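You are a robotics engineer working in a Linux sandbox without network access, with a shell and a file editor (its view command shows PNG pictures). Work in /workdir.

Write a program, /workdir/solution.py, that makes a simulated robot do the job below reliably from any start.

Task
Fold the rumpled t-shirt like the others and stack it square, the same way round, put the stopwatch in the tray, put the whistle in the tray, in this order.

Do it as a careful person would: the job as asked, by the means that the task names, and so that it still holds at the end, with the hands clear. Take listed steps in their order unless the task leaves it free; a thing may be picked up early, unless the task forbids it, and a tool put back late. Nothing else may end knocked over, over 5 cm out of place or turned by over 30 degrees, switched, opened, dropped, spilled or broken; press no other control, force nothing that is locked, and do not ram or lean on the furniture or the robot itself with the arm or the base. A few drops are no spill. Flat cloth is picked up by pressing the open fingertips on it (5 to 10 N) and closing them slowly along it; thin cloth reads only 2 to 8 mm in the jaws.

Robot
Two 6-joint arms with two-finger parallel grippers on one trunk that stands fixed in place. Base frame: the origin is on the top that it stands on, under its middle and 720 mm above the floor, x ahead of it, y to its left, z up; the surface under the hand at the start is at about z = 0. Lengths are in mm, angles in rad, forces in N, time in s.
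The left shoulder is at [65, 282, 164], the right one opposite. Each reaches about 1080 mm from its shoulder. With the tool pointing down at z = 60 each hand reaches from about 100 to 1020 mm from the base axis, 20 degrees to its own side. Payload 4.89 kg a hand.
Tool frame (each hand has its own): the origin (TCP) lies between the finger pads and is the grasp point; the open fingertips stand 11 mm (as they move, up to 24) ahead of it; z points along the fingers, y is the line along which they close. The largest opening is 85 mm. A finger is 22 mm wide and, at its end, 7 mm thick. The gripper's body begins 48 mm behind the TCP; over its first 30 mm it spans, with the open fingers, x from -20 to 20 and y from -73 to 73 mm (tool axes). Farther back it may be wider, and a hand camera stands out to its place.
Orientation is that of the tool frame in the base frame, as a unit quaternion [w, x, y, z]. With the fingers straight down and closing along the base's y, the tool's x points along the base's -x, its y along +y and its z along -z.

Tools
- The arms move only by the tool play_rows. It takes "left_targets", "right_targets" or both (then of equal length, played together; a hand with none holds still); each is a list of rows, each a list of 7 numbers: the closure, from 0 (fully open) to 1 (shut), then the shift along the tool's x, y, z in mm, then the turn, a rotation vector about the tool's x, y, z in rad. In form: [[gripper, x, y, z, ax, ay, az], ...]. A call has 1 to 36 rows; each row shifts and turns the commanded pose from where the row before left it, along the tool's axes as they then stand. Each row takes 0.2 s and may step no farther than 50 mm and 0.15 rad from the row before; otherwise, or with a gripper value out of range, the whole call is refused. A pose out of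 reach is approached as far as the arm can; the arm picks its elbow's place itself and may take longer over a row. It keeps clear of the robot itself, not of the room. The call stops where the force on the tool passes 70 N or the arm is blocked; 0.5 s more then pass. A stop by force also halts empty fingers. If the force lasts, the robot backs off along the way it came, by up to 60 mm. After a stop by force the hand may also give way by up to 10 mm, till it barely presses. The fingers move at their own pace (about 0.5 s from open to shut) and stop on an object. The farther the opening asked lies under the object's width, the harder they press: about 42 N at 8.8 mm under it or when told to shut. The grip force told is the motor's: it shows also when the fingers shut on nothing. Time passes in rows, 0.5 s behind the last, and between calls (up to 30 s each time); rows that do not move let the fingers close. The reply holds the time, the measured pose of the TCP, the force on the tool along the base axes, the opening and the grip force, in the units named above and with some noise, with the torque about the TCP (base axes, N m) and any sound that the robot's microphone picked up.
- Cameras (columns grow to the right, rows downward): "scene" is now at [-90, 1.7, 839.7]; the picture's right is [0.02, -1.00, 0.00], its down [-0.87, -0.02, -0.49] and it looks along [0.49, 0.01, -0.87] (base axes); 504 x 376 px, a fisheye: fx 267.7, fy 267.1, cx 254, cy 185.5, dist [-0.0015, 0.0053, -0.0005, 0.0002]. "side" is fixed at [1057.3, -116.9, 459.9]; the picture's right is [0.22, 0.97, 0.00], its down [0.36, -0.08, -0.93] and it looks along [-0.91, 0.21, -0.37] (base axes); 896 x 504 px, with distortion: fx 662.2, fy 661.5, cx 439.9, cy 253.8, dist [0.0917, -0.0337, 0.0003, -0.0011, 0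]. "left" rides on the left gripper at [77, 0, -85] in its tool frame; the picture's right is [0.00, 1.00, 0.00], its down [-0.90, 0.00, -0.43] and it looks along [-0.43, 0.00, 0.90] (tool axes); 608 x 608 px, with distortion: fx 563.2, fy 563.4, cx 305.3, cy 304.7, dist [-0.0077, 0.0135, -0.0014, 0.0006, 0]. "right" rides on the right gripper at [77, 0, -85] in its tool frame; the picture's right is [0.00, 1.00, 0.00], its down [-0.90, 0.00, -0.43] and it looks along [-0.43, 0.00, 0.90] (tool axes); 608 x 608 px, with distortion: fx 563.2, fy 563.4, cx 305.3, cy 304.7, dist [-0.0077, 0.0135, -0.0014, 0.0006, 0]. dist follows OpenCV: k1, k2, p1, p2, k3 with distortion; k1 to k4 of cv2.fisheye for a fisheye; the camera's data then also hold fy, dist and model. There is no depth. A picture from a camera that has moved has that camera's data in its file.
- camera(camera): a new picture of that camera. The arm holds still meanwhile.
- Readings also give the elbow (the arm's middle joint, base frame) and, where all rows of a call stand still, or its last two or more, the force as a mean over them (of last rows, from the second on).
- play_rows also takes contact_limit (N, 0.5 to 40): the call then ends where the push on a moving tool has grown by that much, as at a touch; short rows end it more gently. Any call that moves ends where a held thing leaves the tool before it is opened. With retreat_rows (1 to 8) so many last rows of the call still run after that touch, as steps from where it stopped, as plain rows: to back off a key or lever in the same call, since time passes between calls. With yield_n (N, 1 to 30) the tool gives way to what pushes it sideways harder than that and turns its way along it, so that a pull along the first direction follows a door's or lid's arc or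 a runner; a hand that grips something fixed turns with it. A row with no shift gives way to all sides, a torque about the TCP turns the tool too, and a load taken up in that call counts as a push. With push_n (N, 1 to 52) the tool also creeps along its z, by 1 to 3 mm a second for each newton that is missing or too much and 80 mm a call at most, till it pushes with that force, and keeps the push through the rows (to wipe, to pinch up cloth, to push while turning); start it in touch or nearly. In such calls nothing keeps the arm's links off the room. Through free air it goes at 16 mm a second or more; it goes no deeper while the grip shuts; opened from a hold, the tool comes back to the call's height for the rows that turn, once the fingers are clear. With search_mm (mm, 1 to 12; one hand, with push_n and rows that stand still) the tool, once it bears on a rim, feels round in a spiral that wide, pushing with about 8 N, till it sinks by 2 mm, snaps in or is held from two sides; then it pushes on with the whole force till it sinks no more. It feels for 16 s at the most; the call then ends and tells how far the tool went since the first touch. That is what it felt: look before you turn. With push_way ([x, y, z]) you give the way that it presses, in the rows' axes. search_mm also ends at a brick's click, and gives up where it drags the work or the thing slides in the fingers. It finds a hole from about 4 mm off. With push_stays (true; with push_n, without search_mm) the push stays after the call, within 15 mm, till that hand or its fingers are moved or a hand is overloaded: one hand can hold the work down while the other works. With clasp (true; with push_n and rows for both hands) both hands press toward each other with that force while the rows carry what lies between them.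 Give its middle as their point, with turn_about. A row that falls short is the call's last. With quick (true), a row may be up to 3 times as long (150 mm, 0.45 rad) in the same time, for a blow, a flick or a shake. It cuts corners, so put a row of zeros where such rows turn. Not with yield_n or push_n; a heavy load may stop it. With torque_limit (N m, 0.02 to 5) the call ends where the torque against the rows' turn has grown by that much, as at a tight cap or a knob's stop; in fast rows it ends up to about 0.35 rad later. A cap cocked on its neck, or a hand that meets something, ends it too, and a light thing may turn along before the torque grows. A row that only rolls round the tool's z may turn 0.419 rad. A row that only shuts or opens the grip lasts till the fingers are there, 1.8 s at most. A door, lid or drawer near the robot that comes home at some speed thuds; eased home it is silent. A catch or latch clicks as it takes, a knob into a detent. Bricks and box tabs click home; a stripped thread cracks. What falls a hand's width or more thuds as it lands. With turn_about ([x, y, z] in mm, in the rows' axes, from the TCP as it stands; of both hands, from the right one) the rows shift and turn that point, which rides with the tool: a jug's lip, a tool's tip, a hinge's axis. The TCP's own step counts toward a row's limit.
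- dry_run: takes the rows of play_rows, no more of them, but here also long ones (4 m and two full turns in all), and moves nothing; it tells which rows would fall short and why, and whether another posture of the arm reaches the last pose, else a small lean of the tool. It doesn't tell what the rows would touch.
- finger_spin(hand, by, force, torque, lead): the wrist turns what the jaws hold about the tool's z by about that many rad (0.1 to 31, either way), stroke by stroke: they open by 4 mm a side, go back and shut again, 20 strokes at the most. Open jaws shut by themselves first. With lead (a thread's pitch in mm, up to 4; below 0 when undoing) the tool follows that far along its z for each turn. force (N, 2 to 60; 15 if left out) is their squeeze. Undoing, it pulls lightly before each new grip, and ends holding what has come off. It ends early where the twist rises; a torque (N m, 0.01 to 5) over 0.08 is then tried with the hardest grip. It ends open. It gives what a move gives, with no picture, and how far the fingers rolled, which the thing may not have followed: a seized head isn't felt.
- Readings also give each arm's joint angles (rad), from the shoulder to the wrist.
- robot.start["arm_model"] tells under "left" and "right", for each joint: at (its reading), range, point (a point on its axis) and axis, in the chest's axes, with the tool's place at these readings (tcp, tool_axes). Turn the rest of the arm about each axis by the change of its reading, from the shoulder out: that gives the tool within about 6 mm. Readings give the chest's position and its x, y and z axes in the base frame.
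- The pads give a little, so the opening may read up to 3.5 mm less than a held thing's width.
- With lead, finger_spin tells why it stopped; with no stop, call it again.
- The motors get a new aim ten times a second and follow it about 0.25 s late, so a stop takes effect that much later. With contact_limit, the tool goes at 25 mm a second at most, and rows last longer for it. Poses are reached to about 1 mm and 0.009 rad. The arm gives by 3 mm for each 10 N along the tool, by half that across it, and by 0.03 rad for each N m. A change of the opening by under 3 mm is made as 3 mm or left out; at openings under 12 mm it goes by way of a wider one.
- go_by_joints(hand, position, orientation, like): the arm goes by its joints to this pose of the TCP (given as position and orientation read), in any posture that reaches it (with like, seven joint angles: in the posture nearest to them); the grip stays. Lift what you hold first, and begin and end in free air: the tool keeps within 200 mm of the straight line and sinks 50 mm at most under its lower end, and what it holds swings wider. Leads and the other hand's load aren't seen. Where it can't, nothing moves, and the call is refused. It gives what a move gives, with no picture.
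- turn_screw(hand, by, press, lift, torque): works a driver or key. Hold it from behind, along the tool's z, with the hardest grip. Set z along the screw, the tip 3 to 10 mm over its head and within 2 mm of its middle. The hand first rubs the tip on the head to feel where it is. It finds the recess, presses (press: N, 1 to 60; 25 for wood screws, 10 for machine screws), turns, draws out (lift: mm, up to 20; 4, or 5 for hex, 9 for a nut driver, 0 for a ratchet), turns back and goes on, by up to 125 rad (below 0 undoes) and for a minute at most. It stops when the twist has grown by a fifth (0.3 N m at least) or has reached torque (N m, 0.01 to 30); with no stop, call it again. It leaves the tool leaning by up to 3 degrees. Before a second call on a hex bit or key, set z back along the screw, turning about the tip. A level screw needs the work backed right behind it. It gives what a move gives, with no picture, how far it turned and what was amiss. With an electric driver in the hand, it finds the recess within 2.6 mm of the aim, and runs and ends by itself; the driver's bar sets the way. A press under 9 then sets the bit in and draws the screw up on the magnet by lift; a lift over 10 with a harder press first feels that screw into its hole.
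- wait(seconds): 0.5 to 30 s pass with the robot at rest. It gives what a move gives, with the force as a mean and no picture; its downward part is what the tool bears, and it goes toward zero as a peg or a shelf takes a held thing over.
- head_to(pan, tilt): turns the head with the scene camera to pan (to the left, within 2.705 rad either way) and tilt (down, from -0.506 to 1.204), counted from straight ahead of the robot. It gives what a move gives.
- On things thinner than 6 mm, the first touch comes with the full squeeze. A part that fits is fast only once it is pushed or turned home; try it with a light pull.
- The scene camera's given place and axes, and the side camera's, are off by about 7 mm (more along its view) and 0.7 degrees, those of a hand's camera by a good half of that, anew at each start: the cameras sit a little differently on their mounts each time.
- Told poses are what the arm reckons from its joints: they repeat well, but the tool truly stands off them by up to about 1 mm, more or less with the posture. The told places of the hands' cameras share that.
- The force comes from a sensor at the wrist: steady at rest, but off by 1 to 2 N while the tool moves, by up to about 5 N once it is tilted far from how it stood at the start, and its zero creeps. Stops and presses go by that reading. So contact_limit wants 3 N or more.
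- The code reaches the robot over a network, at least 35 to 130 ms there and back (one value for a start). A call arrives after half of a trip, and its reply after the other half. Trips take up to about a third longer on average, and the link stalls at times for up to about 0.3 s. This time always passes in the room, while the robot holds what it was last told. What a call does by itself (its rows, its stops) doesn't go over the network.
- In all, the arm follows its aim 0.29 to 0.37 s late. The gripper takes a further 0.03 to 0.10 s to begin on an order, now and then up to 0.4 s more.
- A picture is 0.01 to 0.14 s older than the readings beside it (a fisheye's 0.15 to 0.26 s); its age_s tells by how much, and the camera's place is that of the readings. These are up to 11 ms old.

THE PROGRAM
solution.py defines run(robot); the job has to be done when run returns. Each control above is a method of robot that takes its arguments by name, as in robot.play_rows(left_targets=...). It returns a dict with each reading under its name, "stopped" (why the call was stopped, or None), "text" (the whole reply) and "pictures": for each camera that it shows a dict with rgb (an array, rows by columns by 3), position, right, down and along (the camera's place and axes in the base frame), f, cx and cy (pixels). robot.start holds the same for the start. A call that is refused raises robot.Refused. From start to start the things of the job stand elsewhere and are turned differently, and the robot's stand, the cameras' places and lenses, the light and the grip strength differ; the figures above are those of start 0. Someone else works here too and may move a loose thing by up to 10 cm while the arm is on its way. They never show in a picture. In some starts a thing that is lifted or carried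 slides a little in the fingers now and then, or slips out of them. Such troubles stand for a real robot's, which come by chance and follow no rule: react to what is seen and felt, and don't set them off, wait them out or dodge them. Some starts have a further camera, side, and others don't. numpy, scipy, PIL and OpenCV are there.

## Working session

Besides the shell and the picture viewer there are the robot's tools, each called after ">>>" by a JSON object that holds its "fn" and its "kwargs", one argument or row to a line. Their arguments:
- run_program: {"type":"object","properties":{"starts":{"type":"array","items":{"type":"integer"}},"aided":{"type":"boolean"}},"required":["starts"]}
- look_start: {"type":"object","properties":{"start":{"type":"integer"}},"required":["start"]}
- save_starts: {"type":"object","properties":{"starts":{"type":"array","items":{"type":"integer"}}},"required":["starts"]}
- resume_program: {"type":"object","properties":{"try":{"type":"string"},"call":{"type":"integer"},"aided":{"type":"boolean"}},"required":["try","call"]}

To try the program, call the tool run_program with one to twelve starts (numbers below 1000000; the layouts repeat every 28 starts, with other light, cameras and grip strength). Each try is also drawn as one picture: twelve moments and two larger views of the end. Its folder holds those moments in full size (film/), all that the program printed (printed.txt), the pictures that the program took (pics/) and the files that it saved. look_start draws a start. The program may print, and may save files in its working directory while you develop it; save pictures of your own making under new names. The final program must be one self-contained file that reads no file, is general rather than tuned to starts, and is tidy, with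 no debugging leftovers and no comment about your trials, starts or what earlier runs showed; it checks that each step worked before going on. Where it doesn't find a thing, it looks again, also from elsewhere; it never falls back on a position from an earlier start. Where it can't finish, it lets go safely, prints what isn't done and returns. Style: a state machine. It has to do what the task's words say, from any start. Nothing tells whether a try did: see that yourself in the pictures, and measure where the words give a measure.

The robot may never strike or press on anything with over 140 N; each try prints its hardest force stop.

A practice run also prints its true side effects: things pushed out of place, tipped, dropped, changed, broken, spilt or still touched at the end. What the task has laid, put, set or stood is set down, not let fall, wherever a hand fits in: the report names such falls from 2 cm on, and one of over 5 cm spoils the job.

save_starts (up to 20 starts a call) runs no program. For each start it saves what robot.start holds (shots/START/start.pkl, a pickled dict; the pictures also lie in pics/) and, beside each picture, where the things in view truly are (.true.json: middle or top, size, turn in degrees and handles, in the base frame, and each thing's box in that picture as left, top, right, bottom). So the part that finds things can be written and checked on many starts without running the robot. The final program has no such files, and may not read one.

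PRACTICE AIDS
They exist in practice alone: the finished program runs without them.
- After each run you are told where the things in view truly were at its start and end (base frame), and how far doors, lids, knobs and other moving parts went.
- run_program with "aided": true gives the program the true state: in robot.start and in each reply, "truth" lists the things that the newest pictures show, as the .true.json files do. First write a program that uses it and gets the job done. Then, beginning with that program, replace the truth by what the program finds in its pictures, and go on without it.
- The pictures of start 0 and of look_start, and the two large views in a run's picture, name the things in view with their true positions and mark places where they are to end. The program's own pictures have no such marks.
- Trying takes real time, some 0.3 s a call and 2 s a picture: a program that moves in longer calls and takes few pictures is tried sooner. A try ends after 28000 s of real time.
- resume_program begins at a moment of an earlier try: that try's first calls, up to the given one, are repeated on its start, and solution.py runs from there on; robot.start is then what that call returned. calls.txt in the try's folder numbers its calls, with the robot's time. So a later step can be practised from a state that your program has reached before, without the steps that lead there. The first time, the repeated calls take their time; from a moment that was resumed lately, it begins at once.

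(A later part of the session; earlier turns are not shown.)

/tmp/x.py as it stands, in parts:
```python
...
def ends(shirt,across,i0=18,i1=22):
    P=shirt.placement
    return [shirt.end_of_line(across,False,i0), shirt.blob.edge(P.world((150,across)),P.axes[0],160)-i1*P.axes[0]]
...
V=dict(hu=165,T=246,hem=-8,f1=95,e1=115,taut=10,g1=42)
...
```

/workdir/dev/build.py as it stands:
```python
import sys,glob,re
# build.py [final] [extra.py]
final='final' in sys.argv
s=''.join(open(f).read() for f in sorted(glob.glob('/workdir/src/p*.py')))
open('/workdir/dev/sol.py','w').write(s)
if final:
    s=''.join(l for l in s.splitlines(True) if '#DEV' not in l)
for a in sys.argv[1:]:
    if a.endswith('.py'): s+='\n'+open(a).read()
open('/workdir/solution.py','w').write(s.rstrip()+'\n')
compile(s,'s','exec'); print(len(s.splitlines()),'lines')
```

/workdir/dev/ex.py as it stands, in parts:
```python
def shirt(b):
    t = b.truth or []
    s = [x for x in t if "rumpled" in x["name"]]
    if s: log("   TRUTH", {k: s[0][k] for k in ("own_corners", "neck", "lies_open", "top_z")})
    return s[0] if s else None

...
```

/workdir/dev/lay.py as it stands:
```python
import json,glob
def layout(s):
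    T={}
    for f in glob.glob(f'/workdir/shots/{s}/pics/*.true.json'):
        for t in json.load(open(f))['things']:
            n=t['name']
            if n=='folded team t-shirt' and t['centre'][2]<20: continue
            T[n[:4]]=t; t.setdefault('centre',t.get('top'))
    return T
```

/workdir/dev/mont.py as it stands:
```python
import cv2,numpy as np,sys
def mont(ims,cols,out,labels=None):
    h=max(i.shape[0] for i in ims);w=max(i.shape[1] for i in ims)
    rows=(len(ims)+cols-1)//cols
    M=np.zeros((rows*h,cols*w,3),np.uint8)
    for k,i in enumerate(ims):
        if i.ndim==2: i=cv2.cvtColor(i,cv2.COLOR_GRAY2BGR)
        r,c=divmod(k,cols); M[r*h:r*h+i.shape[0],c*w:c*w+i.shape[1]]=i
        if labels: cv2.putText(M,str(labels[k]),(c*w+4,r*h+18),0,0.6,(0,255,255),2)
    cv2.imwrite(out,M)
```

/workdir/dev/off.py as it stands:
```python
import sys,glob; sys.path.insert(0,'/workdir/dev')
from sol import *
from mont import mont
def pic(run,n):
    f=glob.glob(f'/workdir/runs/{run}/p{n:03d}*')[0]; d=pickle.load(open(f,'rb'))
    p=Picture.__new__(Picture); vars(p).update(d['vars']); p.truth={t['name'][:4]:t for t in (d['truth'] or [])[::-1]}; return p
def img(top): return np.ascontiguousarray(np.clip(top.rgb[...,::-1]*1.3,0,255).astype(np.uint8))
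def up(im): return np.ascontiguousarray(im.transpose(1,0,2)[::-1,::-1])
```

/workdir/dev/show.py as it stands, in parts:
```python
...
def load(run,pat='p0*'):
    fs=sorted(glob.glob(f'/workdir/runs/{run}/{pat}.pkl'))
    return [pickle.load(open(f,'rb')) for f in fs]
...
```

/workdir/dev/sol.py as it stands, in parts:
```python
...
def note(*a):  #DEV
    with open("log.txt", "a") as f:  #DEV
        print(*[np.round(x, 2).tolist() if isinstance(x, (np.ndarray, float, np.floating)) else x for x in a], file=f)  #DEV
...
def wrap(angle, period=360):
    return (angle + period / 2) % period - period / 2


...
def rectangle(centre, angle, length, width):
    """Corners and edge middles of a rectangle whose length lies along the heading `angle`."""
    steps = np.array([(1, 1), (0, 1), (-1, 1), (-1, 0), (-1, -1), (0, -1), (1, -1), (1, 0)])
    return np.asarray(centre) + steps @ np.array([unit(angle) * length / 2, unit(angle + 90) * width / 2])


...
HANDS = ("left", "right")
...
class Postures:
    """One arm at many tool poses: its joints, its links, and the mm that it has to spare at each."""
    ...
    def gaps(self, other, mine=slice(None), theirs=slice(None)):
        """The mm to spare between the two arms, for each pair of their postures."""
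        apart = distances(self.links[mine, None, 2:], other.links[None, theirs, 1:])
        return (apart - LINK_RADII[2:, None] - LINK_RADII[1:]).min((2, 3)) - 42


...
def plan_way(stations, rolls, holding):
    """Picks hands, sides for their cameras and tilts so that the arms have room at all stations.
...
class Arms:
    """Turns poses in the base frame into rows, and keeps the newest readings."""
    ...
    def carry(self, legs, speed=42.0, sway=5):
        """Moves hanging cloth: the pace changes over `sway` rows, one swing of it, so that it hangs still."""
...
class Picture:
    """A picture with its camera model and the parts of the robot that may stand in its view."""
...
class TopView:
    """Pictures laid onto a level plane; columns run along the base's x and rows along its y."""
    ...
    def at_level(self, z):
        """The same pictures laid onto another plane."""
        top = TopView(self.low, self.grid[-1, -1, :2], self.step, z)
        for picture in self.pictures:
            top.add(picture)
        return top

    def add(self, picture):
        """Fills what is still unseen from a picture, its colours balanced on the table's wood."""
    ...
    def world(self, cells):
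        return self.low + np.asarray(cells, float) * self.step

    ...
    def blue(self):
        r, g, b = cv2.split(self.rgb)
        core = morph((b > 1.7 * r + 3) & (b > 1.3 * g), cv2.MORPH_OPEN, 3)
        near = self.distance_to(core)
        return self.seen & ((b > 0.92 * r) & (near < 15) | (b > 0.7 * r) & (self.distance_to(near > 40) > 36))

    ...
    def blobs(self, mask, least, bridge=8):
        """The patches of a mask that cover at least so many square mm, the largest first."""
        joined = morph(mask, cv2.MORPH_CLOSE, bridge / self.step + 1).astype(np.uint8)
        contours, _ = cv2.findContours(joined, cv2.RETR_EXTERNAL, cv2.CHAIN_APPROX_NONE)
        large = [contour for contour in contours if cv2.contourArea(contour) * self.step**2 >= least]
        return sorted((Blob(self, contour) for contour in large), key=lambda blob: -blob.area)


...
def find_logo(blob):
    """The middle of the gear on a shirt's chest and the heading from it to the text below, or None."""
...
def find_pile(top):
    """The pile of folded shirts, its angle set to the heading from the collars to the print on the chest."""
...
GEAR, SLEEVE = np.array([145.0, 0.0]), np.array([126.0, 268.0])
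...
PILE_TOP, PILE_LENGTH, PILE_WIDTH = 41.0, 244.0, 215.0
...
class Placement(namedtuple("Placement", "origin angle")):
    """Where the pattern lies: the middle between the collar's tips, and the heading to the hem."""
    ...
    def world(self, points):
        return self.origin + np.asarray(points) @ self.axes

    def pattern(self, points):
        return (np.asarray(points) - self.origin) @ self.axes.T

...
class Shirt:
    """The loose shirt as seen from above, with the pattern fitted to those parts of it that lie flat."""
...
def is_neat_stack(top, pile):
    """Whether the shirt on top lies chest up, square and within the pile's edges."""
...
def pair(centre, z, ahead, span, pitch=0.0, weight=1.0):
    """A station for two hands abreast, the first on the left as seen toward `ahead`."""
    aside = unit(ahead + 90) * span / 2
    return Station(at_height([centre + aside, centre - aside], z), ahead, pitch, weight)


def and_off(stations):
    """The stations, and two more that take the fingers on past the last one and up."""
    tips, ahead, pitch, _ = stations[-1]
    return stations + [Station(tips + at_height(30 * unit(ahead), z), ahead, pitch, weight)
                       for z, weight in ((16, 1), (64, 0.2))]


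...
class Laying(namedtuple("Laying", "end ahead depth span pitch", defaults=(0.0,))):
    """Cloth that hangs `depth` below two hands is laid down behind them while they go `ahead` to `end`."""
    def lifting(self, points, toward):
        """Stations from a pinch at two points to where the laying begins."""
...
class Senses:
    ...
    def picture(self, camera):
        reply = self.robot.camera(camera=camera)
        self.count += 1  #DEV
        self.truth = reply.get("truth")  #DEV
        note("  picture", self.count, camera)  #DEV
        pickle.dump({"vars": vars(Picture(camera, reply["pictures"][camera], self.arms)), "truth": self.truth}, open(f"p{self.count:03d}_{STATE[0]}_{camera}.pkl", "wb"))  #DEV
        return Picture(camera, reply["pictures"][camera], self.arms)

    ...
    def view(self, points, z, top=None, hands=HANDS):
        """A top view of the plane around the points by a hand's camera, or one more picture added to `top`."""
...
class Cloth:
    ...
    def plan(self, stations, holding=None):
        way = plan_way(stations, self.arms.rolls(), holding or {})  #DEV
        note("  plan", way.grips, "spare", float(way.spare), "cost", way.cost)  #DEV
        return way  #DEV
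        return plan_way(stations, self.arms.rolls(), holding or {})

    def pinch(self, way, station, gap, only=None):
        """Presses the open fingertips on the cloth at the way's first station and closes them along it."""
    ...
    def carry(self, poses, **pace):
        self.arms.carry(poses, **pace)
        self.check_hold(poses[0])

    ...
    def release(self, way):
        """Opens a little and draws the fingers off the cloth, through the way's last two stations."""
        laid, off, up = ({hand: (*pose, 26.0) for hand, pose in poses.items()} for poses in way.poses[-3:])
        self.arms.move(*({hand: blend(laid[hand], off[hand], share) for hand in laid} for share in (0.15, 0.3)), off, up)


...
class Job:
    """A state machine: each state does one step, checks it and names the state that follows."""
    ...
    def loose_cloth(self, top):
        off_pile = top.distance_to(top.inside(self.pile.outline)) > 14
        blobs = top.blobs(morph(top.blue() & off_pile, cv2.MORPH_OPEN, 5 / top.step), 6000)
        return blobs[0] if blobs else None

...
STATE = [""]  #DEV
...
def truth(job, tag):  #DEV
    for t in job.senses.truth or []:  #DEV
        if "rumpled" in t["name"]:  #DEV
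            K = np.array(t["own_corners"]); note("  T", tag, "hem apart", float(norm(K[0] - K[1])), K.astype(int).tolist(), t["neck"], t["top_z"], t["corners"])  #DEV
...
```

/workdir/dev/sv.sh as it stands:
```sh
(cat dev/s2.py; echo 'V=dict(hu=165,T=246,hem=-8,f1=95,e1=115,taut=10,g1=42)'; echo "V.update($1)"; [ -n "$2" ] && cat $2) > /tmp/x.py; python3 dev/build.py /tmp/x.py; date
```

>>> {"fn": "resume_program", "kwargs": {
  "try": "018_start0",
  "call": 63,
  "aided": true
}}

```text
start 0: the program ran to its end; ended at 182 s after 13 calls; force stops 0; side effects: none; picture: runs/019_start0/film.png
truly, at the start (base frame, mm): rumpled team t-shirt middle [376.0, -319.0, 26.0], its own corners (two of the hem, then the upper outer ends) [[434.0, -306.0, 6.0], [400.0, -348.0, 2.0], [372.0, -285.0, 1.0], [353.0, -464.0, 7.0]], the middle of its top edge [330.0, -350.0, 2.0], 21% lying open; stopwatch middle [206.0, 53.0, 10.0], turned 140.0 degrees; match tray top [214.0, 258.0, 4.0], turned -89.0 degrees; whistle middle [421.0, 385.0, 9.0], turned -13.0 degrees; folded team t-shirt middle [493.0, 163.0, 31.0], turned 107.0 degrees; folded team t-shirt middle [484.0, 150.0, 10.0], turned 104.0 degrees; tray middle [214.0, 258.0, 15.0], turned -89.0 degrees
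truly, at the end (base frame, mm): rumpled team t-shirt middle [507.0, 173.0, 53.0], its own corners (two of the hem, then the upper outer ends) [[413.0, 120.0, 43.0], [390.0, 188.0, 43.0], [497.0, 157.0, 42.0], [484.0, 192.0, 46.0]], the middle of its top edge [392.0, 130.0, 45.0], 29% lying open; stopwatch middle [206.0, 53.0, 10.0], turned 140.0 degrees; match tray top [214.0, 258.0, 4.0], turned -89.0 degrees; whistle middle [421.0, 385.0, 9.0], turned -13.0 degrees; folded team t-shirt middle [493.0, 163.0, 31.0], turned 107.0 degrees; folded team t-shirt middle [484.0, 150.0, 10.0], turned 104.0 degrees; tray middle [214.0, 258.0, 15.0], turned -89.0 degrees
```

```bash
cd /workdir; grep -vE "picture" runs/019*/log.txt | cut -c1-250; python3 dev/st.py 019 side; cp v/a.png v/b.png; X0=150 X1=800 python3 dev/v.py 019 'p002*.pkl' 340; python3 -c "
import cv2,numpy as np
a=cv2.imread('v/a.png');b=cv2.imread('v/b.png');cv2.imwrite('v/a.png',np.hstack([a,b[:,:680]]))"
```

```text
  logo [20.03, 46.95] 4.11 [-120.92, -201.92] [135.75, 139.3]
  plan (('left', 0), ('right', 0)) spare 20.75 cost 2.9
  rows 9 t 159.9 | l [620.0, 133.0, 126.0] [0.1, -0.4, 0.2] 41.9 | r [439.0, 80.0, 125.0] [1.4, -1.4, -0.3] 41.6
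  rows 4 t 161.5 | l [620.0, 132.0, 67.0] [-0.2, -0.1, 1.0] 41.9 | r [440.0, 80.0, 69.0] [-0.3, -2.0, 10.0] 42.2
  rows 1 t 162.5 | l [620.0, 132.0, 66.0] [-0.7, -0.3, 2.4] 41.9 | r [440.0, 80.0, 69.0] [0.0, -2.6, 8.3] 41.9
  rows 1 t 163.5 | l [620.0, 132.0, 65.0] [-1.4, 0.1, 6.8] 42.2 | r [440.0, 80.0, 69.0] [0.3, -2.5, 8.1] 41.9
  rows 8 t 171.4 | l [620.0, 132.0, 68.0] [0.4, 0.0, 1.2] 4.8 | r [439.0, 80.0, 72.0] [1.4, -1.4, 2.3] 5.1
  rows 10 t 174.2 | l [577.0, 292.0, 256.0] [-0.6, -0.6, -0.5] 4.8 | r [396.0, 233.0, 253.0] [1.2, -0.2, 0.2] 5.1
  T hang hem apart 122.79 [[380, 232, 159], [390, 193, 43], [497, 156, 43], [477, 222, 91]] [359.0, 237.0, 153.0] 249.0 [[573.0, 220.0, 46.0], [577.0, 323.0, 79.0], [342.0, 240.0, 96.0], [390.0, 193.0, 43.0]]
  rows 11 t 177.3 | l [633.0, 98.0, 80.0] [-0.6, 0.4, 0.6] 4.5 | r [451.0, 45.0, 78.0] [0.6, 1.0, 0.7] 5.1
  rows 4 t 178.9 | l [641.0, 70.0, 145.0] [-0.8, 0.9, 0.1] 26.2 | r [459.0, 17.0, 142.0] [1.0, 0.8, -0.3] 25.9
  found pile [496.3, 163.2] 16.1
  rows 8 t 181.5 | l [512.0, 192.0, 433.0] [-0.5, -0.6, -0.4] 85.1 | r [382.0, -65.0, 258.0] [1.1, -0.2, 0.6] 25.9
  STACK [-121.7, -103.89] [133.58, 122.24] logo [17.88, 4.54] 1.09 fill 0.9 creases 0.0
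  T end hem apart 71.78 [[413, 120, 43], [390, 188, 43], [497, 157, 42], [484, 192, 46]] [392.0, 130.0, 45.0] 81.0 [[643.0, 117.0, 50.0], [587.0, 297.0, 73.0], [364.0, 235.0, 52.0], [428.0, 35.0, 59.0]]
1
```

View /workdir/v/a.png

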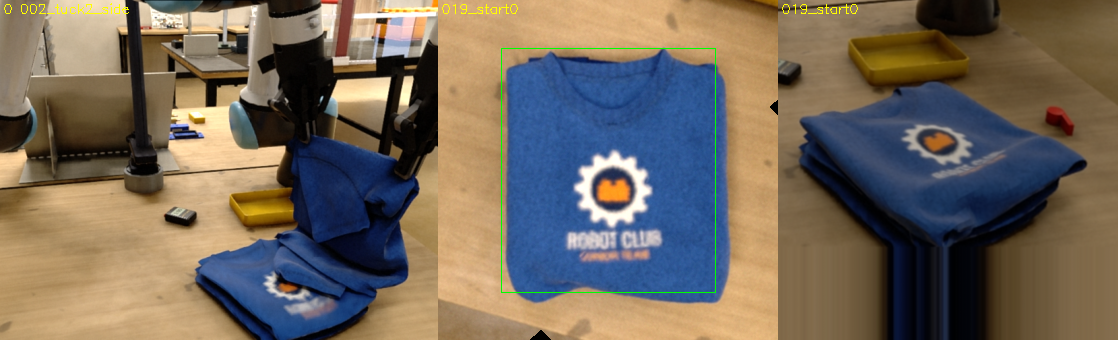

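```bash
cd /workdir && ls shots/2/pics shots/16/pics | grep png; python3 - <<'E'
import sys; sys.path.insert(0,'dev')
from lay import layout
import cv2,numpy as np,glob
for s in range(28):
    T=layout(s); print(s,*[(k,[int(x) for x in T[k]['centre'][:2]],int(T[k].get('yaw',0))) for k in ('rump','fold') if k in T],end=' | ' if s%2==0 else '\n')
for s in (2,16):
    print({k:(v['centre'],v.get('yaw'),v.get('size')) for k,v in layout(s).items()})
rows=[]
for s in (2,16):
    ims=[cv2.resize(i,None,fx=560/i.shape[0],fy=560/i.shape[0]) for i in [cv2.imread(f) for f in sorted(glob.glob(f'shots/{s}/pics/*s[ci]*.png'))]]
    r=np.hstack(ims); rows.append(np.pad(r,((0,0),(0,1750-r.shape[1]),(0,0))))
cv2.imwrite('v/a.png',np.vstack(rows))
E
```

```text
000_left.png
000_right.png
000_scene.png
000_side.png
000_left.png
000_right.png
000_scene.png
000_side.png
0 ('rump', [376, -319], 0) ('fold', [493, 163], 107) | 1 ('rump', [348, -226], 0) ('fold', [493, 157], 91)
2 ('rump', [207, 187], 0) | 3 ('rump', [352, -155], 0) ('fold', [526, 261], 93)
4 ('rump', [399, -212], 0) ('fold', [475, 177], 106) | 5 ('rump', [355, -300], 0) ('fold', [527, 107], 88)
6 ('rump', [350, -267], 0) ('fold', [480, 126], 112) | 7 ('rump', [389, 18], 0)
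8 ('rump', [429, -142], 0) ('fold', [524, 279], 96) | 9 ('rump', [301, -282], 0) ('fold', [495, 110], 77)
10 ('rump', [419, -228], 0) ('fold', [512, 127], 100) | 11 ('rump', [362, -281], 0) ('fold', [489, 144], 90)
12 ('rump', [354, -302], 0) ('fold', [504, 125], 98) | 13 ('rump', [430, -219], 0) ('fold', [498, 119], 112)
14 ('rump', [393, -116], 0) ('fold', [482, 175], 89) | 15 ('rump', [339, -237], 0) ('fold', [491, 104], 91)
16 ('rump', [279, 210], 0) | 17 ('rump', [432, -275], 0) ('fold', [488, 81], 98)
18 ('rump', [391, -221], 0) ('fold', [512, 204], 102) | 19 ('rump', [290, -205], 0)
20 ('rump', [380, -98], 0) ('fold', [511, 256], 99) | 21 ('rump', [399, -196], 0) ('fold', [499, 71], 99)
22 ('rump', [440, -216], 0) ('fold', [511, 162], 83) | 23 ('rump', [384, -223], 0) ('fold', [497, 53], 109)
24 ('rump', [365, -316], 0) ('fold', [480, 94], 100) | 25 ('rump', [334, -298], 0) ('fold', [525, 163], 93)
26 ('rump', [308, -240], 0) ('fold', [501, 176], 85) | 27 ('rump', [392, -307], 0) ('fold', [501, 165], 104)
{'rump': ([207.0, 187.0, 26.0], None, None), 'stop': ([253.0, -133.0, 10.0], -4.0, [46.0, 64.0, 20.0]), 'matc': ([304.0, -290.0, 4.0], -92.0, [154.0, 109.0]), 'whis': ([301.0, -439.0, 9.0], -87.0, [45.0, 22.0, 18.0]), 'leaf': ([727.0, 50.0, 133.0], 90.0, [420.0, 193.0, 265.0])}
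{'rump': ([279.0, 210.0, 26.0], None, None), 'stop': ([384.0, -50.0, 10.0], 116.0, [46.0, 64.0, 20.0]), 'matc': ([369.0, -330.0, 4.0], 172.0, [154.0, 109.0]), 'whis': ([419.0, -178.0, 9.0], -115.0, [45.0, 22.0, 18.0]), 'tray': ([369.0, -330.0, 15.0], 172.0, [160.0, 115.0, 30.0]), 'leaf': ([777.0, 100.0, 133.0], 90.0, [420.0, 193.0, 265.0])}
```

View /workdir/v/a.png

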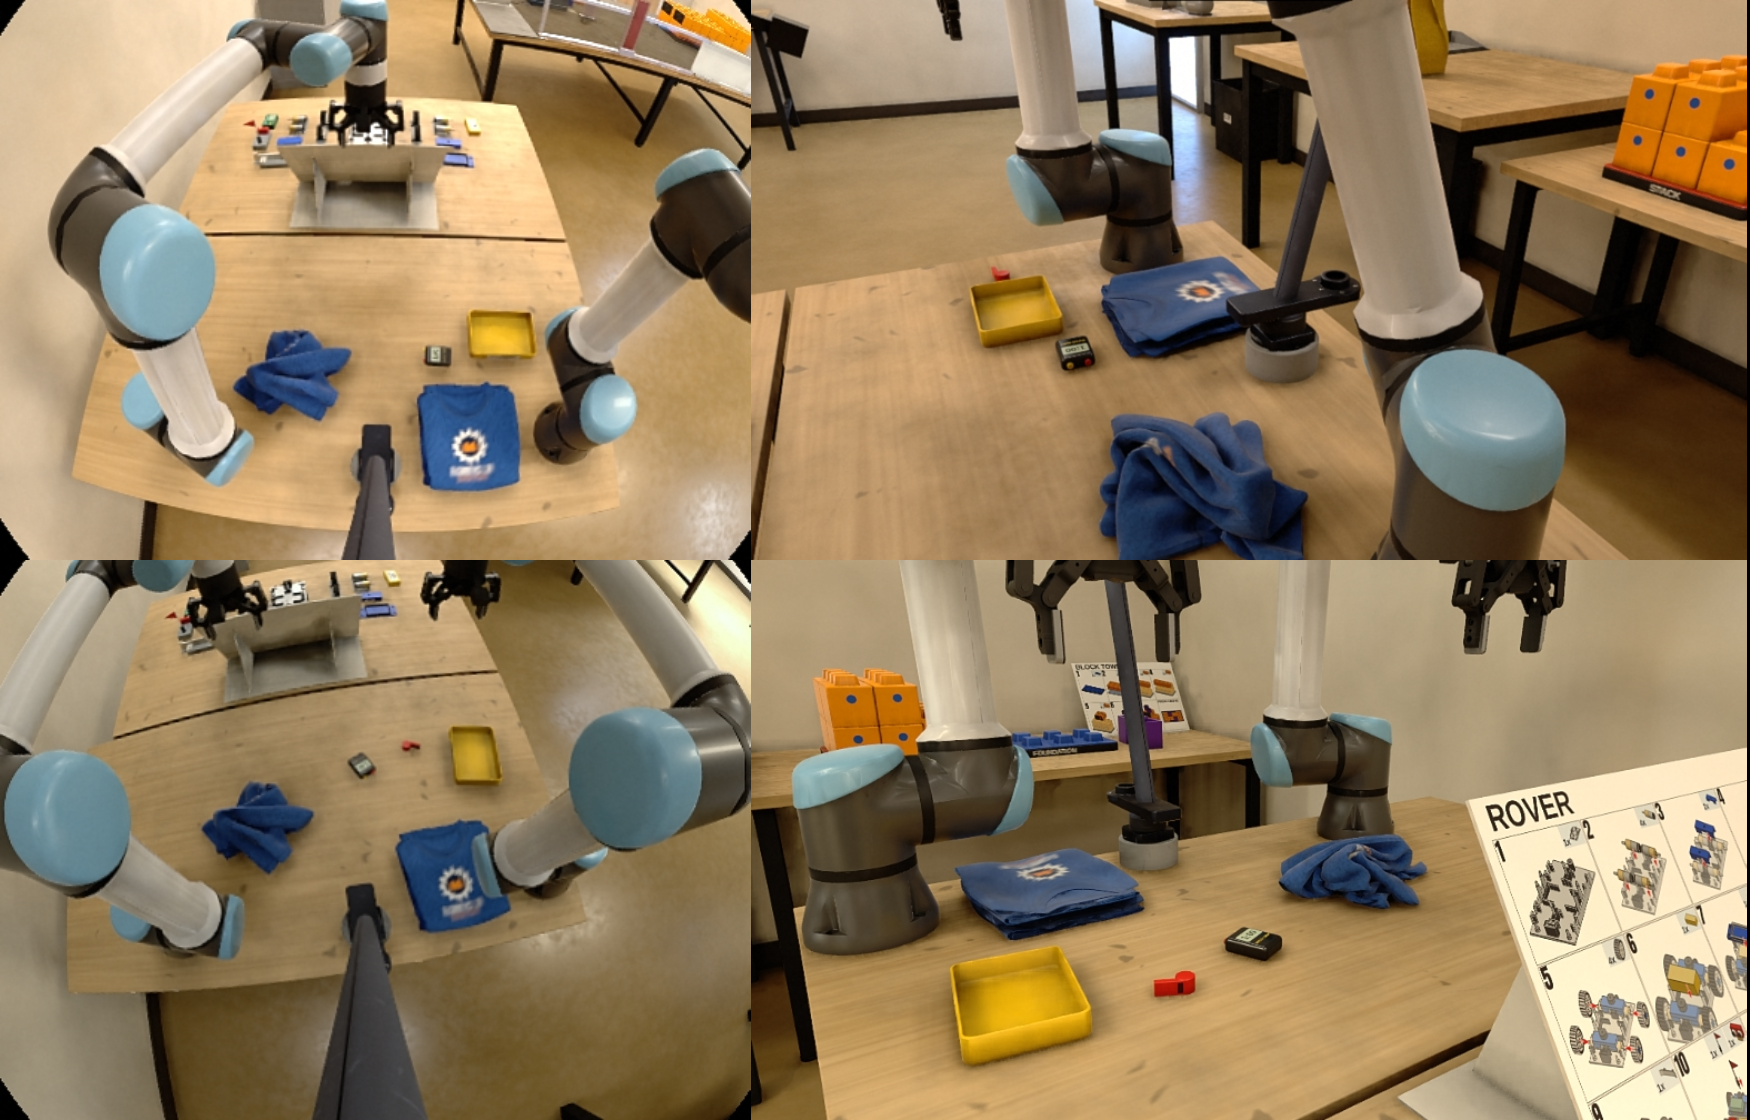

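```bash
cd /workdir && grep -h "found pile" runs/*start2/log.txt runs/*start16/log.txt; cat > /tmp/z.py <<'E'
import sys; sys.path.insert(0,'/workdir/dev')
from sol import *
for s in (2,16):
    st=pickle.load(open(f'/workdir/shots/{s}/start.pkl','rb'))
    class R: start=st
    top=TopView((-200,-800),(700,800),3.0,38).add(Picture('scene',st['pictures']['scene'],Arms(R)))
    for b in top.blobs(top.blue(),10000): print(s,b.centre,b.angle,b.length,b.width)
for c,a in (((66,-195),180),((72,-190),178)):
  pile=Placement(np.array(c,float),a)
  for sg in (1,-1):
    ahead=a+90*sg
    for name,course in (('one',((55,420,0),(0,350,0),(-107,255,0),(0,150,-15),(75,70,-30),(96,55,-30))),):
        st=[pair(pile.world((-330,0)),420,ahead,185,0,.3),pair(pile.world((-160,20*sg)),420,ahead,185,0,.3)]+[pair(pile.world((12,u*sg)),z,ahead,185,p,1) for u,z,p in course]
        w=plan_way(and_off(st),None,{})
        print(sg,w.grips,round(w.spare),round(w.cost))
        for ps in w.poses:
            L,Rr=(Postures(h,*ps[h]) for h in HANDS); print('   ',np.round([L.spare[0],Rr.spare[0],L.gaps(Rr)[0,0]]),np.round(ps['left'][0]),np.round(ps['left'][1][:,2],2),np.round(ps['right'][0]),np.round(ps['right'][1][:,2],2),np.round(Rr.joints[0],1))
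  break
E
python3 /tmp/z.py
```

```text
  found pile [62.05, -195.7] 182.01 235.93 209.59
2 [  58. -182.] 180.0 231.0 213.0
2 [188.69778442 187.93319702] 67.2490234375 219.32896423339844 208.1733856201172
16 [  92.5 -198.5] 180.0 234.0 210.0
16 [275.17401123 201.02706909] 43.83085632324219 216.47293090820312 202.7088623046875
1 (('left', 1), ('right', 0)) 17 19
    [ 43. 172.  35.] [ 488. -189.  445.] [-0.   -0.26 -0.97] [ 304. -195.  444.] [ 0. -0. -1.] [ 0.3 -0.4  1.6  1.2  1.6  0.3]
    [99. 58. 48.] [ 318. -209.  445.] [-0.   -0.26 -0.97] [ 134. -215.  444.] [ 0. -0. -1.] [ 0.6 -0.7  1.7  1.1  1.6  0.6]
    [112.  36.  48.] [ 146. -244.  445.] [-0.   -0.26 -0.97] [ -39. -250.  444.] [ 0. -0. -1.] [ 1.3 -0.7  1.8  1.   1.6  1.3]
    [116.  25.  48.] [ 146. -195.  374.] [-0.  0. -1.] [ -39. -201.  375.] [ 0.    0.26 -0.97] [ 1.3 -0.9  2.1  1.4  1.5  1.3]
    [72. 22. 48.] [147. -88. 279.] [-0.  0. -1.] [-38. -94. 280.] [ 0.    0.26 -0.97] [ 1.4 -0.6  2.2  1.9  1.5  1.4]
    [97. 64. 41.] [ 146. -195.  174.] [-0.  0. -1.] [ -44. -201.  176.] [ 0.22  0.25 -0.94] [ 1.7 -0.8  2.6  2.   1.8  1.7]
    [63. 35. 29.] [ 152. -270.   95.] [-0.22  0.   -0.97] [ -49. -270.   96.] [ 0.44 -0.   -0.9 ] [ 2.  -0.5  2.6  1.9  2.   2. ]
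    [55. 21. 26.] [ 157. -291.   81.] [-0.44  0.   -0.9 ] [ -49. -291.   81.] [ 0.44 -0.   -0.9 ] [ 2.  -0.5  2.7  1.9  2.   2.1]
    [57. 18. 17.] [ 162. -321.   95.] [-0.63  0.   -0.78] [ -54. -321.   95.] [ 0.63 -0.   -0.78] [ 2.3 -0.4  2.6  1.7  2.1  2.4]
    [75. 18. 19.] [ 157. -315.  145.] [-0.44 -0.23 -0.87] [ -54. -321.  143.] [ 0.63 -0.   -0.78] [ 2.3 -0.5  2.5  1.5  2.1  2.4]
-1 (('right', 1), ('left', 0)) 11 10
    [ 43. 172.  35.] [ 488. -189.  445.] [-0.   -0.26 -0.97] [ 304. -195.  444.] [ 0. -0. -1.] [ 0.3 -0.4  1.6  1.2  1.6  0.3]
    [125.  96.  48.] [ 318. -169.  445.] [-0.   -0.26 -0.97] [ 134. -175.  444.] [ 0. -0. -1.] [ 0.7 -0.6  1.7  1.1  1.6  0.7]
    [87. 53. 48.] [ 146. -134.  445.] [-0.   -0.26 -0.97] [ -38. -140.  444.] [ 0. -0. -1.] [ 1.4 -0.5  1.7  1.2  1.6  1.4]
    [86. 86. 48.] [ 146. -189.  375.] [-0.   -0.26 -0.97] [ -38. -195.  374.] [ 0. -0. -1.] [ 1.4 -0.7  1.9  1.3  1.6  1.4]
    [124.  37.  36.] [ 146. -296.  280.] [-0.   -0.26 -0.97] [ -44. -302.  280.] [ 0.22 -0.   -0.97] [ 1.8 -0.9  2.2  1.3  1.8  1.8]
    [65. 59. 48.] [ 146. -189.  175.] [-0.   -0.26 -0.97] [ -38. -195.  174.] [ 0. -0. -1.] [ 1.4 -0.7  2.5  1.7  1.6  1.4]
    [35. 32. 52.] [ 146. -108.   94.] [-0.   -0.5  -0.87] [ -38. -120.   94.] [ 0. -0. -1.] [ 1.4 -0.3  2.5  2.2  1.6  1.4]
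    [31. 20. 52.] [146. -93.  80.] [-0.   -0.26 -0.97] [-44. -99.  80.] [ 0.22 -0.   -0.97] [ 1.6 -0.1  2.5  2.3  1.8  1.6]
    [22. 11. 70.] [146. -63.  96.] [-0.   -0.26 -0.97] [-44. -75.  97.] [ 0.22  0.25 -0.94] [ 1.7 -0.2  2.5  2.6  1.8  1.7]
    [56. 28. 75.] [146. -63. 144.] [-0.   -0.26 -0.97] [-44. -81. 145.] [ 0.22  0.49 -0.84] [ 1.7 -0.3  2.6  2.8  1.8  1.7]grep: runs/*start16/log.txt: No such file or directory
```

```bash
cd /workdir && sed -n '50,56p' runs/018*/calls.txt; cat > /tmp/y2.py <<'E'
def onego(job,pile):
    STATE[0]="tuck1"; cloth,shirt=job.cloth,job.shirt; P=shirt.placement
    pts=ends(shirt,V["f1"],28); v=P.pattern(pts)[:,0]; T=v[1]+22; note("  length",T,v)
    ahead=pile.angle+90; mid=v.mean()-T/2; span=v[1]-v[0]+V["taut"]; depth=V["f1"]+SLEEVE[1]+20
    st=Laying(pile.world((mid,V["c1"][0][0]+depth+20)),ahead,depth,span).lifting(pts,P.angle+90); n=len(st)
    st+=[pair(pile.world((mid,u)),PILE_TOP+z,ahead,span,p,w) for u,z,p,w in V["c1"]]
    way=cloth.plan(and_off(st)); cloth.pinch(way,st[0],V["g1"])
    cloth.carry(way.poses[1:n]); job.senses.picture("side"); truth(job,"hang")
    cloth.carry(way.poses[n:n+3],speed=28,sway=3); job.senses.picture("side"); truth(job,"J")
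    cloth.carry(way.poses[n+3:-2],speed=28,sway=2); cloth.release(way); STATE[0]="check_stack"
    note("  found pile",pile.origin,pile.angle)
    top=job.senses.view(rectangle(pile.origin,pile.angle,360,340),PILE_TOP+18); is_neat_stack(top,pile); job.senses.picture("side"); truth(job,"end")
def run(robot):
    job=Job(robot); job.side=-1; job.lane=-260.; job.senses.table_edge=684.
    pile=Placement(np.array([496.3,163.2]),16.1)
    class P: outline=rectangle(pile.origin,pile.angle,260,235)
    job.pile=P; job.shirt=Shirt(job.loose_cloth(TopView((150,-600),(800,100),2.0,7).add(job.senses.picture("right"))))
    onego(job,pile)
E
sh dev/sv.sh 'f1=104,taut=4,c1=((70,345,0,.3),(-20,258,0,.3),(-112,215,0,.5),(-108,190,0,.5),(-8,102,-15,1),(62,34,-30,2),(86,16,-30,4))' /tmp/y2.py
```

```text
50 123.5 s play_rows
51 123.7 s camera
52 126.4 s play_rows
53 126.5 s camera
54 131.6 s play_rows
55 133.2 s play_rows
56 141.7 s play_rows
1563 lines
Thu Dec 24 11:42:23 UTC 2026
```

>>> {"fn": "resume_program", "kwargs": {
  "try": "018_start0",
  "call": 53,
  "aided": true
}}

```text
start 0: the program ran to its end; ended at 159 s after 14 calls; force stops 0; side effects: none; picture: runs/020_start0/film.png
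truly, at the start (base frame, mm): rumpled team t-shirt middle [376.0, -319.0, 26.0], its own corners (two of the hem, then the upper outer ends) [[434.0, -306.0, 6.0], [400.0, -348.0, 2.0], [372.0, -285.0, 1.0], [353.0, -464.0, 7.0]], the middle of its top edge [330.0, -350.0, 2.0], 21% lying open; stopwatch middle [206.0, 53.0, 10.0], turned 140.0 degrees; match tray top [214.0, 258.0, 4.0], turned -89.0 degrees; whistle middle [421.0, 385.0, 9.0], turned -13.0 degrees; folded team t-shirt middle [493.0, 163.0, 31.0], turned 107.0 degrees; folded team t-shirt middle [484.0, 150.0, 10.0], turned 104.0 degrees; tray middle [214.0, 258.0, 15.0], turned -89.0 degrees
truly, at the end (base frame, mm): rumpled team t-shirt middle [504.0, 170.0, 52.0], its own corners (two of the hem, then the upper outer ends) [[401.0, 153.0, 45.0], [401.0, 181.0, 51.0], [501.0, 136.0, 50.0], [470.0, 198.0, 42.0]], the middle of its top edge [390.0, 131.0, 45.0], 25% lying open; stopwatch middle [206.0, 53.0, 10.0], turned 140.0 degrees; match tray top [214.0, 258.0, 4.0], turned -89.0 degrees; whistle middle [421.0, 385.0, 9.0], turned -13.0 degrees; folded team t-shirt middle [484.0, 150.0, 10.0], turned 104.0 degrees; folded team t-shirt middle [497.0, 222.0, 31.0], turned 112.0 degrees; tray middle [214.0, 258.0, 15.0], turned -89.0 degrees
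```

```bash
cd /workdir; cat > dev/r.sh <<'E'
grep -E "T |STACK|length|logo|TROUBLE" runs/$1*/log.txt | cut -c1-250; python3 dev/st.py $1 side; cp v/a.png v/b.png; X0=250 X1=750 python3 dev/v.py $1 'p*tuck*side.pkl' 340; python3 -c "
import cv2,numpy as np
a=cv2.imread('v/a.png');b=cv2.imread('v/b.png');cv2.imwrite('v/a.png',np.hstack([a,b[:,:680]]))"
E
sh dev/r.sh 020
```

```text
  length 254.0 [50.72, 232.0]
  T hang hem apart 221.69 [[376, 223, 167], [391, 214, 388], [461, 266, 300], [474, 191, 86]] [372.0, 192.0, 347.0] 453.0 [[582.0, 218.0, 186.0], [575.0, 298.0, 388.0], [376.0, 223.0, 167.0], [360.0, 181.0, 292.0]]
  T J hem apart 192.2 [[401, 146, 53], [442, 43, 210], [514, 92, 122], [470, 197, 43]] [423.0, 18.0, 171.0] 275.0 [[649.0, 86.0, 246.0], [607.0, 188.0, 43.0], [401.0, 146.0, 53.0], [411.0, 12.0, 229.0]]
  STACK [-115.94, -98.8] [131.92, 156.39] logo [16.78, -0.16] -0.59 fill 0.9 creases 0.03
  T end hem apart 28.64 [[401, 153, 45], [401, 181, 51], [501, 136, 50], [470, 198, 42]] [390.0, 131.0, 45.0] 78.0 [[631.0, 116.0, 54.0], [588.0, 287.0, 63.0], [375.0, 233.0, 55.0], [414.0, 51.0, 34.0]]
2
```

View /workdir/v/a.png

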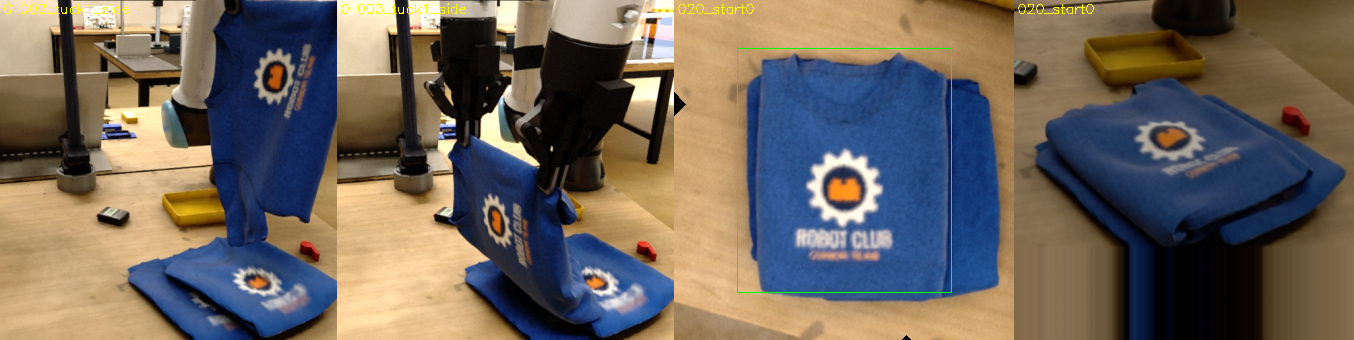

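```bash
cd /workdir && grep rows runs/020*/log.txt | cut -c1-200; ls runs/020*/film; python3 - <<'E'
import cv2,glob,sys; sys.path.insert(0,'dev')
from mont import mont
fs=sorted(glob.glob('runs/020*/film/*.png'))[:12]
ims=[cv2.imread(f) for f in fs]; print(ims[0].shape)
mont([cv2.resize(i,None,fx=440/i.shape[1],fy=440/i.shape[1],interpolation=cv2.INTER_AREA) for i in ims],4,'v/a.png')
E
```

```text
  rows 16 t 132.2 | l [569.0, -170.0, 83.0] [-0.7, -0.3, 0.0] 42.2 | r [383.0, -167.0, 82.0] [1.1, -0.9, 0.2] 41.9
  rows 4 t 133.8 | l [570.0, -170.0, 27.0] [-0.7, -0.4, 6.7] 42.2 | r [383.0, -166.0, 26.0] [-1.5, -0.9, 11.2] 42.2
  rows 1 t 134.8 | l [570.0, -170.0, 27.0] [-0.5, -0.2, 6.8] 42.2 | r [383.0, -167.0, 27.0] [-1.4, 0.5, 9.6] 42.2
  rows 8 t 143.2 | l [570.0, -170.0, 29.0] [-0.5, -0.1, 1.5] 4.8 | r [383.0, -167.0, 30.0] [0.5, -2.2, 2.8] 7.7
  rows 19 t 147.8 | l [584.0, 262.0, 457.0] [-0.3, -0.4, -0.5] 4.8 | r [402.0, 203.0, 458.0] [0.6, -0.9, -0.8] 7.7
  rows 12 t 151.2 | l [635.0, 87.0, 281.0] [-0.4, -0.1, -0.6] 4.8 | r [451.0, 34.0, 281.0] [0.0, -0.7, -0.7] 7.7
  rows 12 t 154.5 | l [577.0, 289.0, 82.0] [-0.6, -1.1, -0.2] 4.8 | r [393.0, 230.0, 83.0] [2.1, -1.3, 0.1] 7.7
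  rows 4 t 156.1 | l [569.0, 317.0, 146.0] [-0.2, -0.8, -0.2] 25.6 | r [384.0, 259.0, 148.0] [1.3, -0.8, 0.2] 26.2
  rows 8 t 158.6 | l [525.0, 147.0, 433.0] [-0.4, -0.2, 0.3] 85.1 | r [382.0, -65.0, 258.0] [0.2, -0.4, 0.8] 26.2
00_100s.png
01_108s.png
02_108s.png
03_117s.png
04_124s.png
05_124s.png
06_132s.png
07_132s.png
08_143s.png
09_151s.png
10_151s.png
11_159s.png
(400, 640, 3)
```

View /workdir/v/a.png

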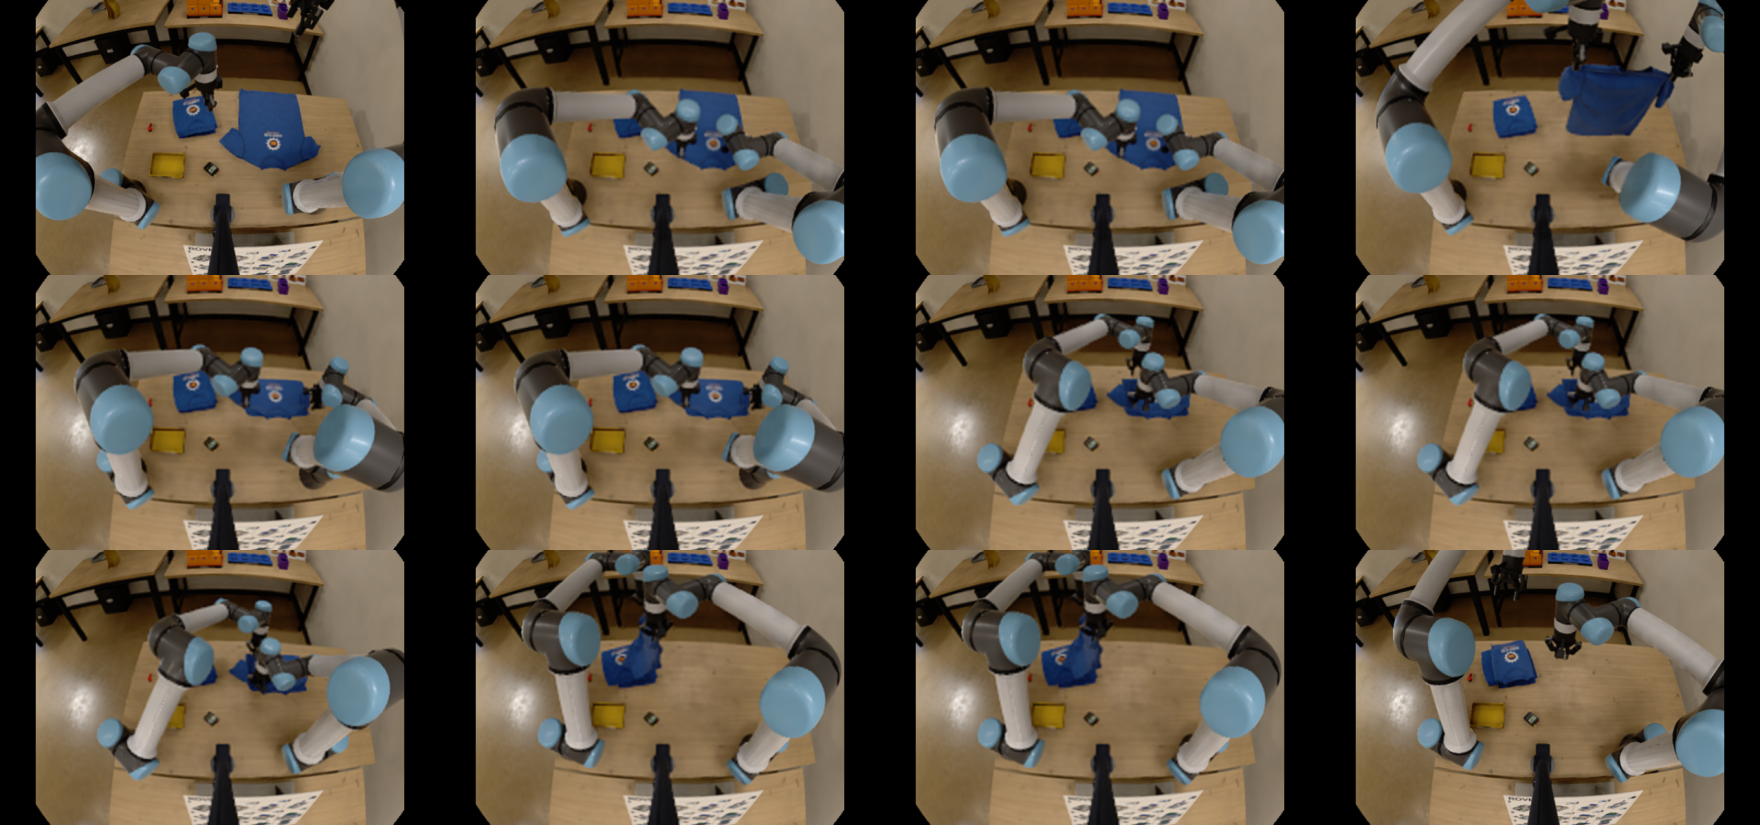

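```bash
cd /workdir && cat > /tmp/z.py <<'E'
import sys,os; sys.path.insert(0,'/workdir/dev')
from off import *
for n in (1,2,3,5):
    d=pickle.load(open(glob.glob(f'/workdir/runs/020_start0/p{n:03d}*')[0],'rb')); print(n,[(t['centre'],t['yaw']) for t in d['truth'] if t['name'].startswith('folded')])
for f in sorted(glob.glob('/workdir/runs/01[267]_*/p*_s[ut]*[ht].pkl')):
    if 'survey' not in f and 'stack' not in f or 'check' in f: continue
    d=pickle.load(open(f,'rb')); p=pic(f.split('/')[3],int(os.path.basename(f)[1:4]))
    t=[t for t in d['truth'] or [] if t['name'].startswith('folded') and t['centre'][2]>20]
    if not t: continue
    fr=Placement(np.array(t[0]['centre'][:2]),t[0]['yaw']-90)
    top=TopView(fr.origin-300,fr.origin+300,2.0,30).add(p); b=find_pile(top)
    if not b: continue
    b2=find_pile(top.at_level(40)); L=b2 and find_logo(b2)
    print(f[14:26],np.round(fr.pattern(b.centre)),round(wrap(b.angle-fr.angle),1),round(b.length),round(b.width),L and (np.round(fr.pattern(L.centre),1),round(wrap(L.angle-fr.angle),1)), np.round(fr.pattern(b.outline).min(0)),np.round(fr.pattern(b.outline).max(0)))
E
python3 /tmp/z.py
```

```text
1 [([493.0, 163.0, 31.0], 107.0), ([484.0, 150.0, 10.0], 104.0)]
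2 [([497.0, 222.0, 31.0], 112.0)]
3 [([484.0, 150.0, 10.0], 104.0), ([497.0, 222.0, 31.0], 112.0)]
5 [([484.0, 150.0, 10.0], 104.0), ([497.0, 222.0, 31.0], 112.0)]
012_start0/p [ 3. -1.] -0.9 242 216 (array([24.4, -6.6]), -1.8) [-117. -107.] [123. 107.]
012_start0/p [-4. -7.] 0.7 287 276 (array([ 13.7, -25.7]), 7.8) [-146. -144.] [139. 129.]
012_start1/p [-0. -1.] 0.0 232 210 (array([20.6, -7.6]), -1.5) [-115. -105.] [115. 102.]
012_start1/p [ 2. -3.] 0.5 282 267 (array([  9.8, -14.2]), 0.8) [-131. -143.] [135. 137.]
012_start12/ [-1.  0.] -0.0 242 217 (array([20. , -5.5]), -0.4) [-121. -107.] [118. 108.]
012_start12/ [-14.   7.] 2.7 287 281 (array([-7.6, -7.7]), -10.0) [-158. -135.] [133. 144.]
012_start21/ [ 2. -0.] -1.2 236 212 (array([22.4, -6.1]), -1.6) [-117. -104.] [119. 105.]
012_start23/ [1. 5.] -0.2 235 211 (array([21.9, -0.3]), -1.0) [-116.  -99.] [117. 110.]
012_start3/p [-1.  1.] -0.8 240 215 (array([20.7, -6.5]), -1.8) [-121. -105.] [118. 108.]
012_start3/p [5. 0.] 2.8 288 273 (array([28.1, -8.2]), 0.2) [-131. -145.] [145. 141.]
012_start7/p [-2.  4.] -0.6 237 213 (array([19. , -1.9]), -2.5) [-121. -100.] [115. 110.]
012_start8/p [-3.  3.] 0.5 242 218 (array([18.1, -3.5]), 0.1) [-124. -106.] [117. 110.]
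016_start0/p [ 3. -1.] -0.9 242 216 (array([24.4, -6.6]), -1.9) [-117. -107.] [123. 107.]
016_start12/ [-1.  0.] -0.0 242 216 (array([20. , -5.5]), -0.4) [-121. -107.] [118. 107.]
016_start17/ [-1.  1.] -1.0 231 207 (array([19.9, -4.7]), -1.7) [-117. -100.] [113. 104.]
016_start2/p [2. 1.] -0.2 236 211 (array([22.8, -6.2]), -0.5) [-115. -104.] [119. 105.]
016_start23/ [-4. -1.] 0.1 240 215 (array([17.9, -7. ]), -0.3) [-123. -108.] [115. 105.]
016_start3/p [1. 3.] -0.8 240 215 (array([21.3, -3.8]), -0.9) [-119. -103.] [120. 110.]
016_start5/p [-3. -0.] 0.4 244 215 (array([19.1, -8.1]), -1.4) [-124. -107.] [118. 106.]
016_start9/p [-5.  5.] -0.5 238 213 (array([16.2, -1.4]), -1.0) [-124. -100.] [113. 111.]
017_start0/p [ 3. -1.] -0.9 241 217 (array([24.4, -6.6]), -1.9) [-117. -107.] [123. 107.]
017_start0/p [ 4. -0.] -0.6 241 216 (array([24.4, -6.6]), -1.7) [-117. -107.] [123. 107.]
017_start12/ [-1.  1.] 0.6 241 216 (array([20.2, -5.3]), -0.5) [-121. -107.] [118. 108.]
017_start12/ [-1.  1.] -0.3 242 217 (array([20.4, -5.2]), -0.4) [-121. -106.] [119. 109.]
017_start23/ [-4. -1.] 0.1 240 215 (array([17.9, -7. ]), -0.3) [-123. -107.] [115. 105.]
017_start23/ [-1.  6.] 0.1 240 215 (array([20.9, -0.1]), -0.6) [-120. -101.] [118. 112.]
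017_start3/p [0. 3.] -0.8 240 215 (array([21.3, -3.8]), -0.9) [-119. -103.] [120. 110.]
017_start3/p [1. 3.] -0.8 241 215 (array([22.9, -3.2]), -1.3) [-119. -103.] [121. 110.]
017_start7/p [-3.  5.] -0.6 238 212 (array([18.8, -1.8]), -2.6) [-122. -100.] [115. 110.]
017_start9/p [-5.  6.] -0.5 238 213 (array([16.4, -1.3]), -1.0) [-124.  -99.] [113. 111.]
017_start9/p [ 5. -1.] -1.0 238 213 (array([25.8, -7.4]), -1.2) [-114. -105.] [123. 105.]
```

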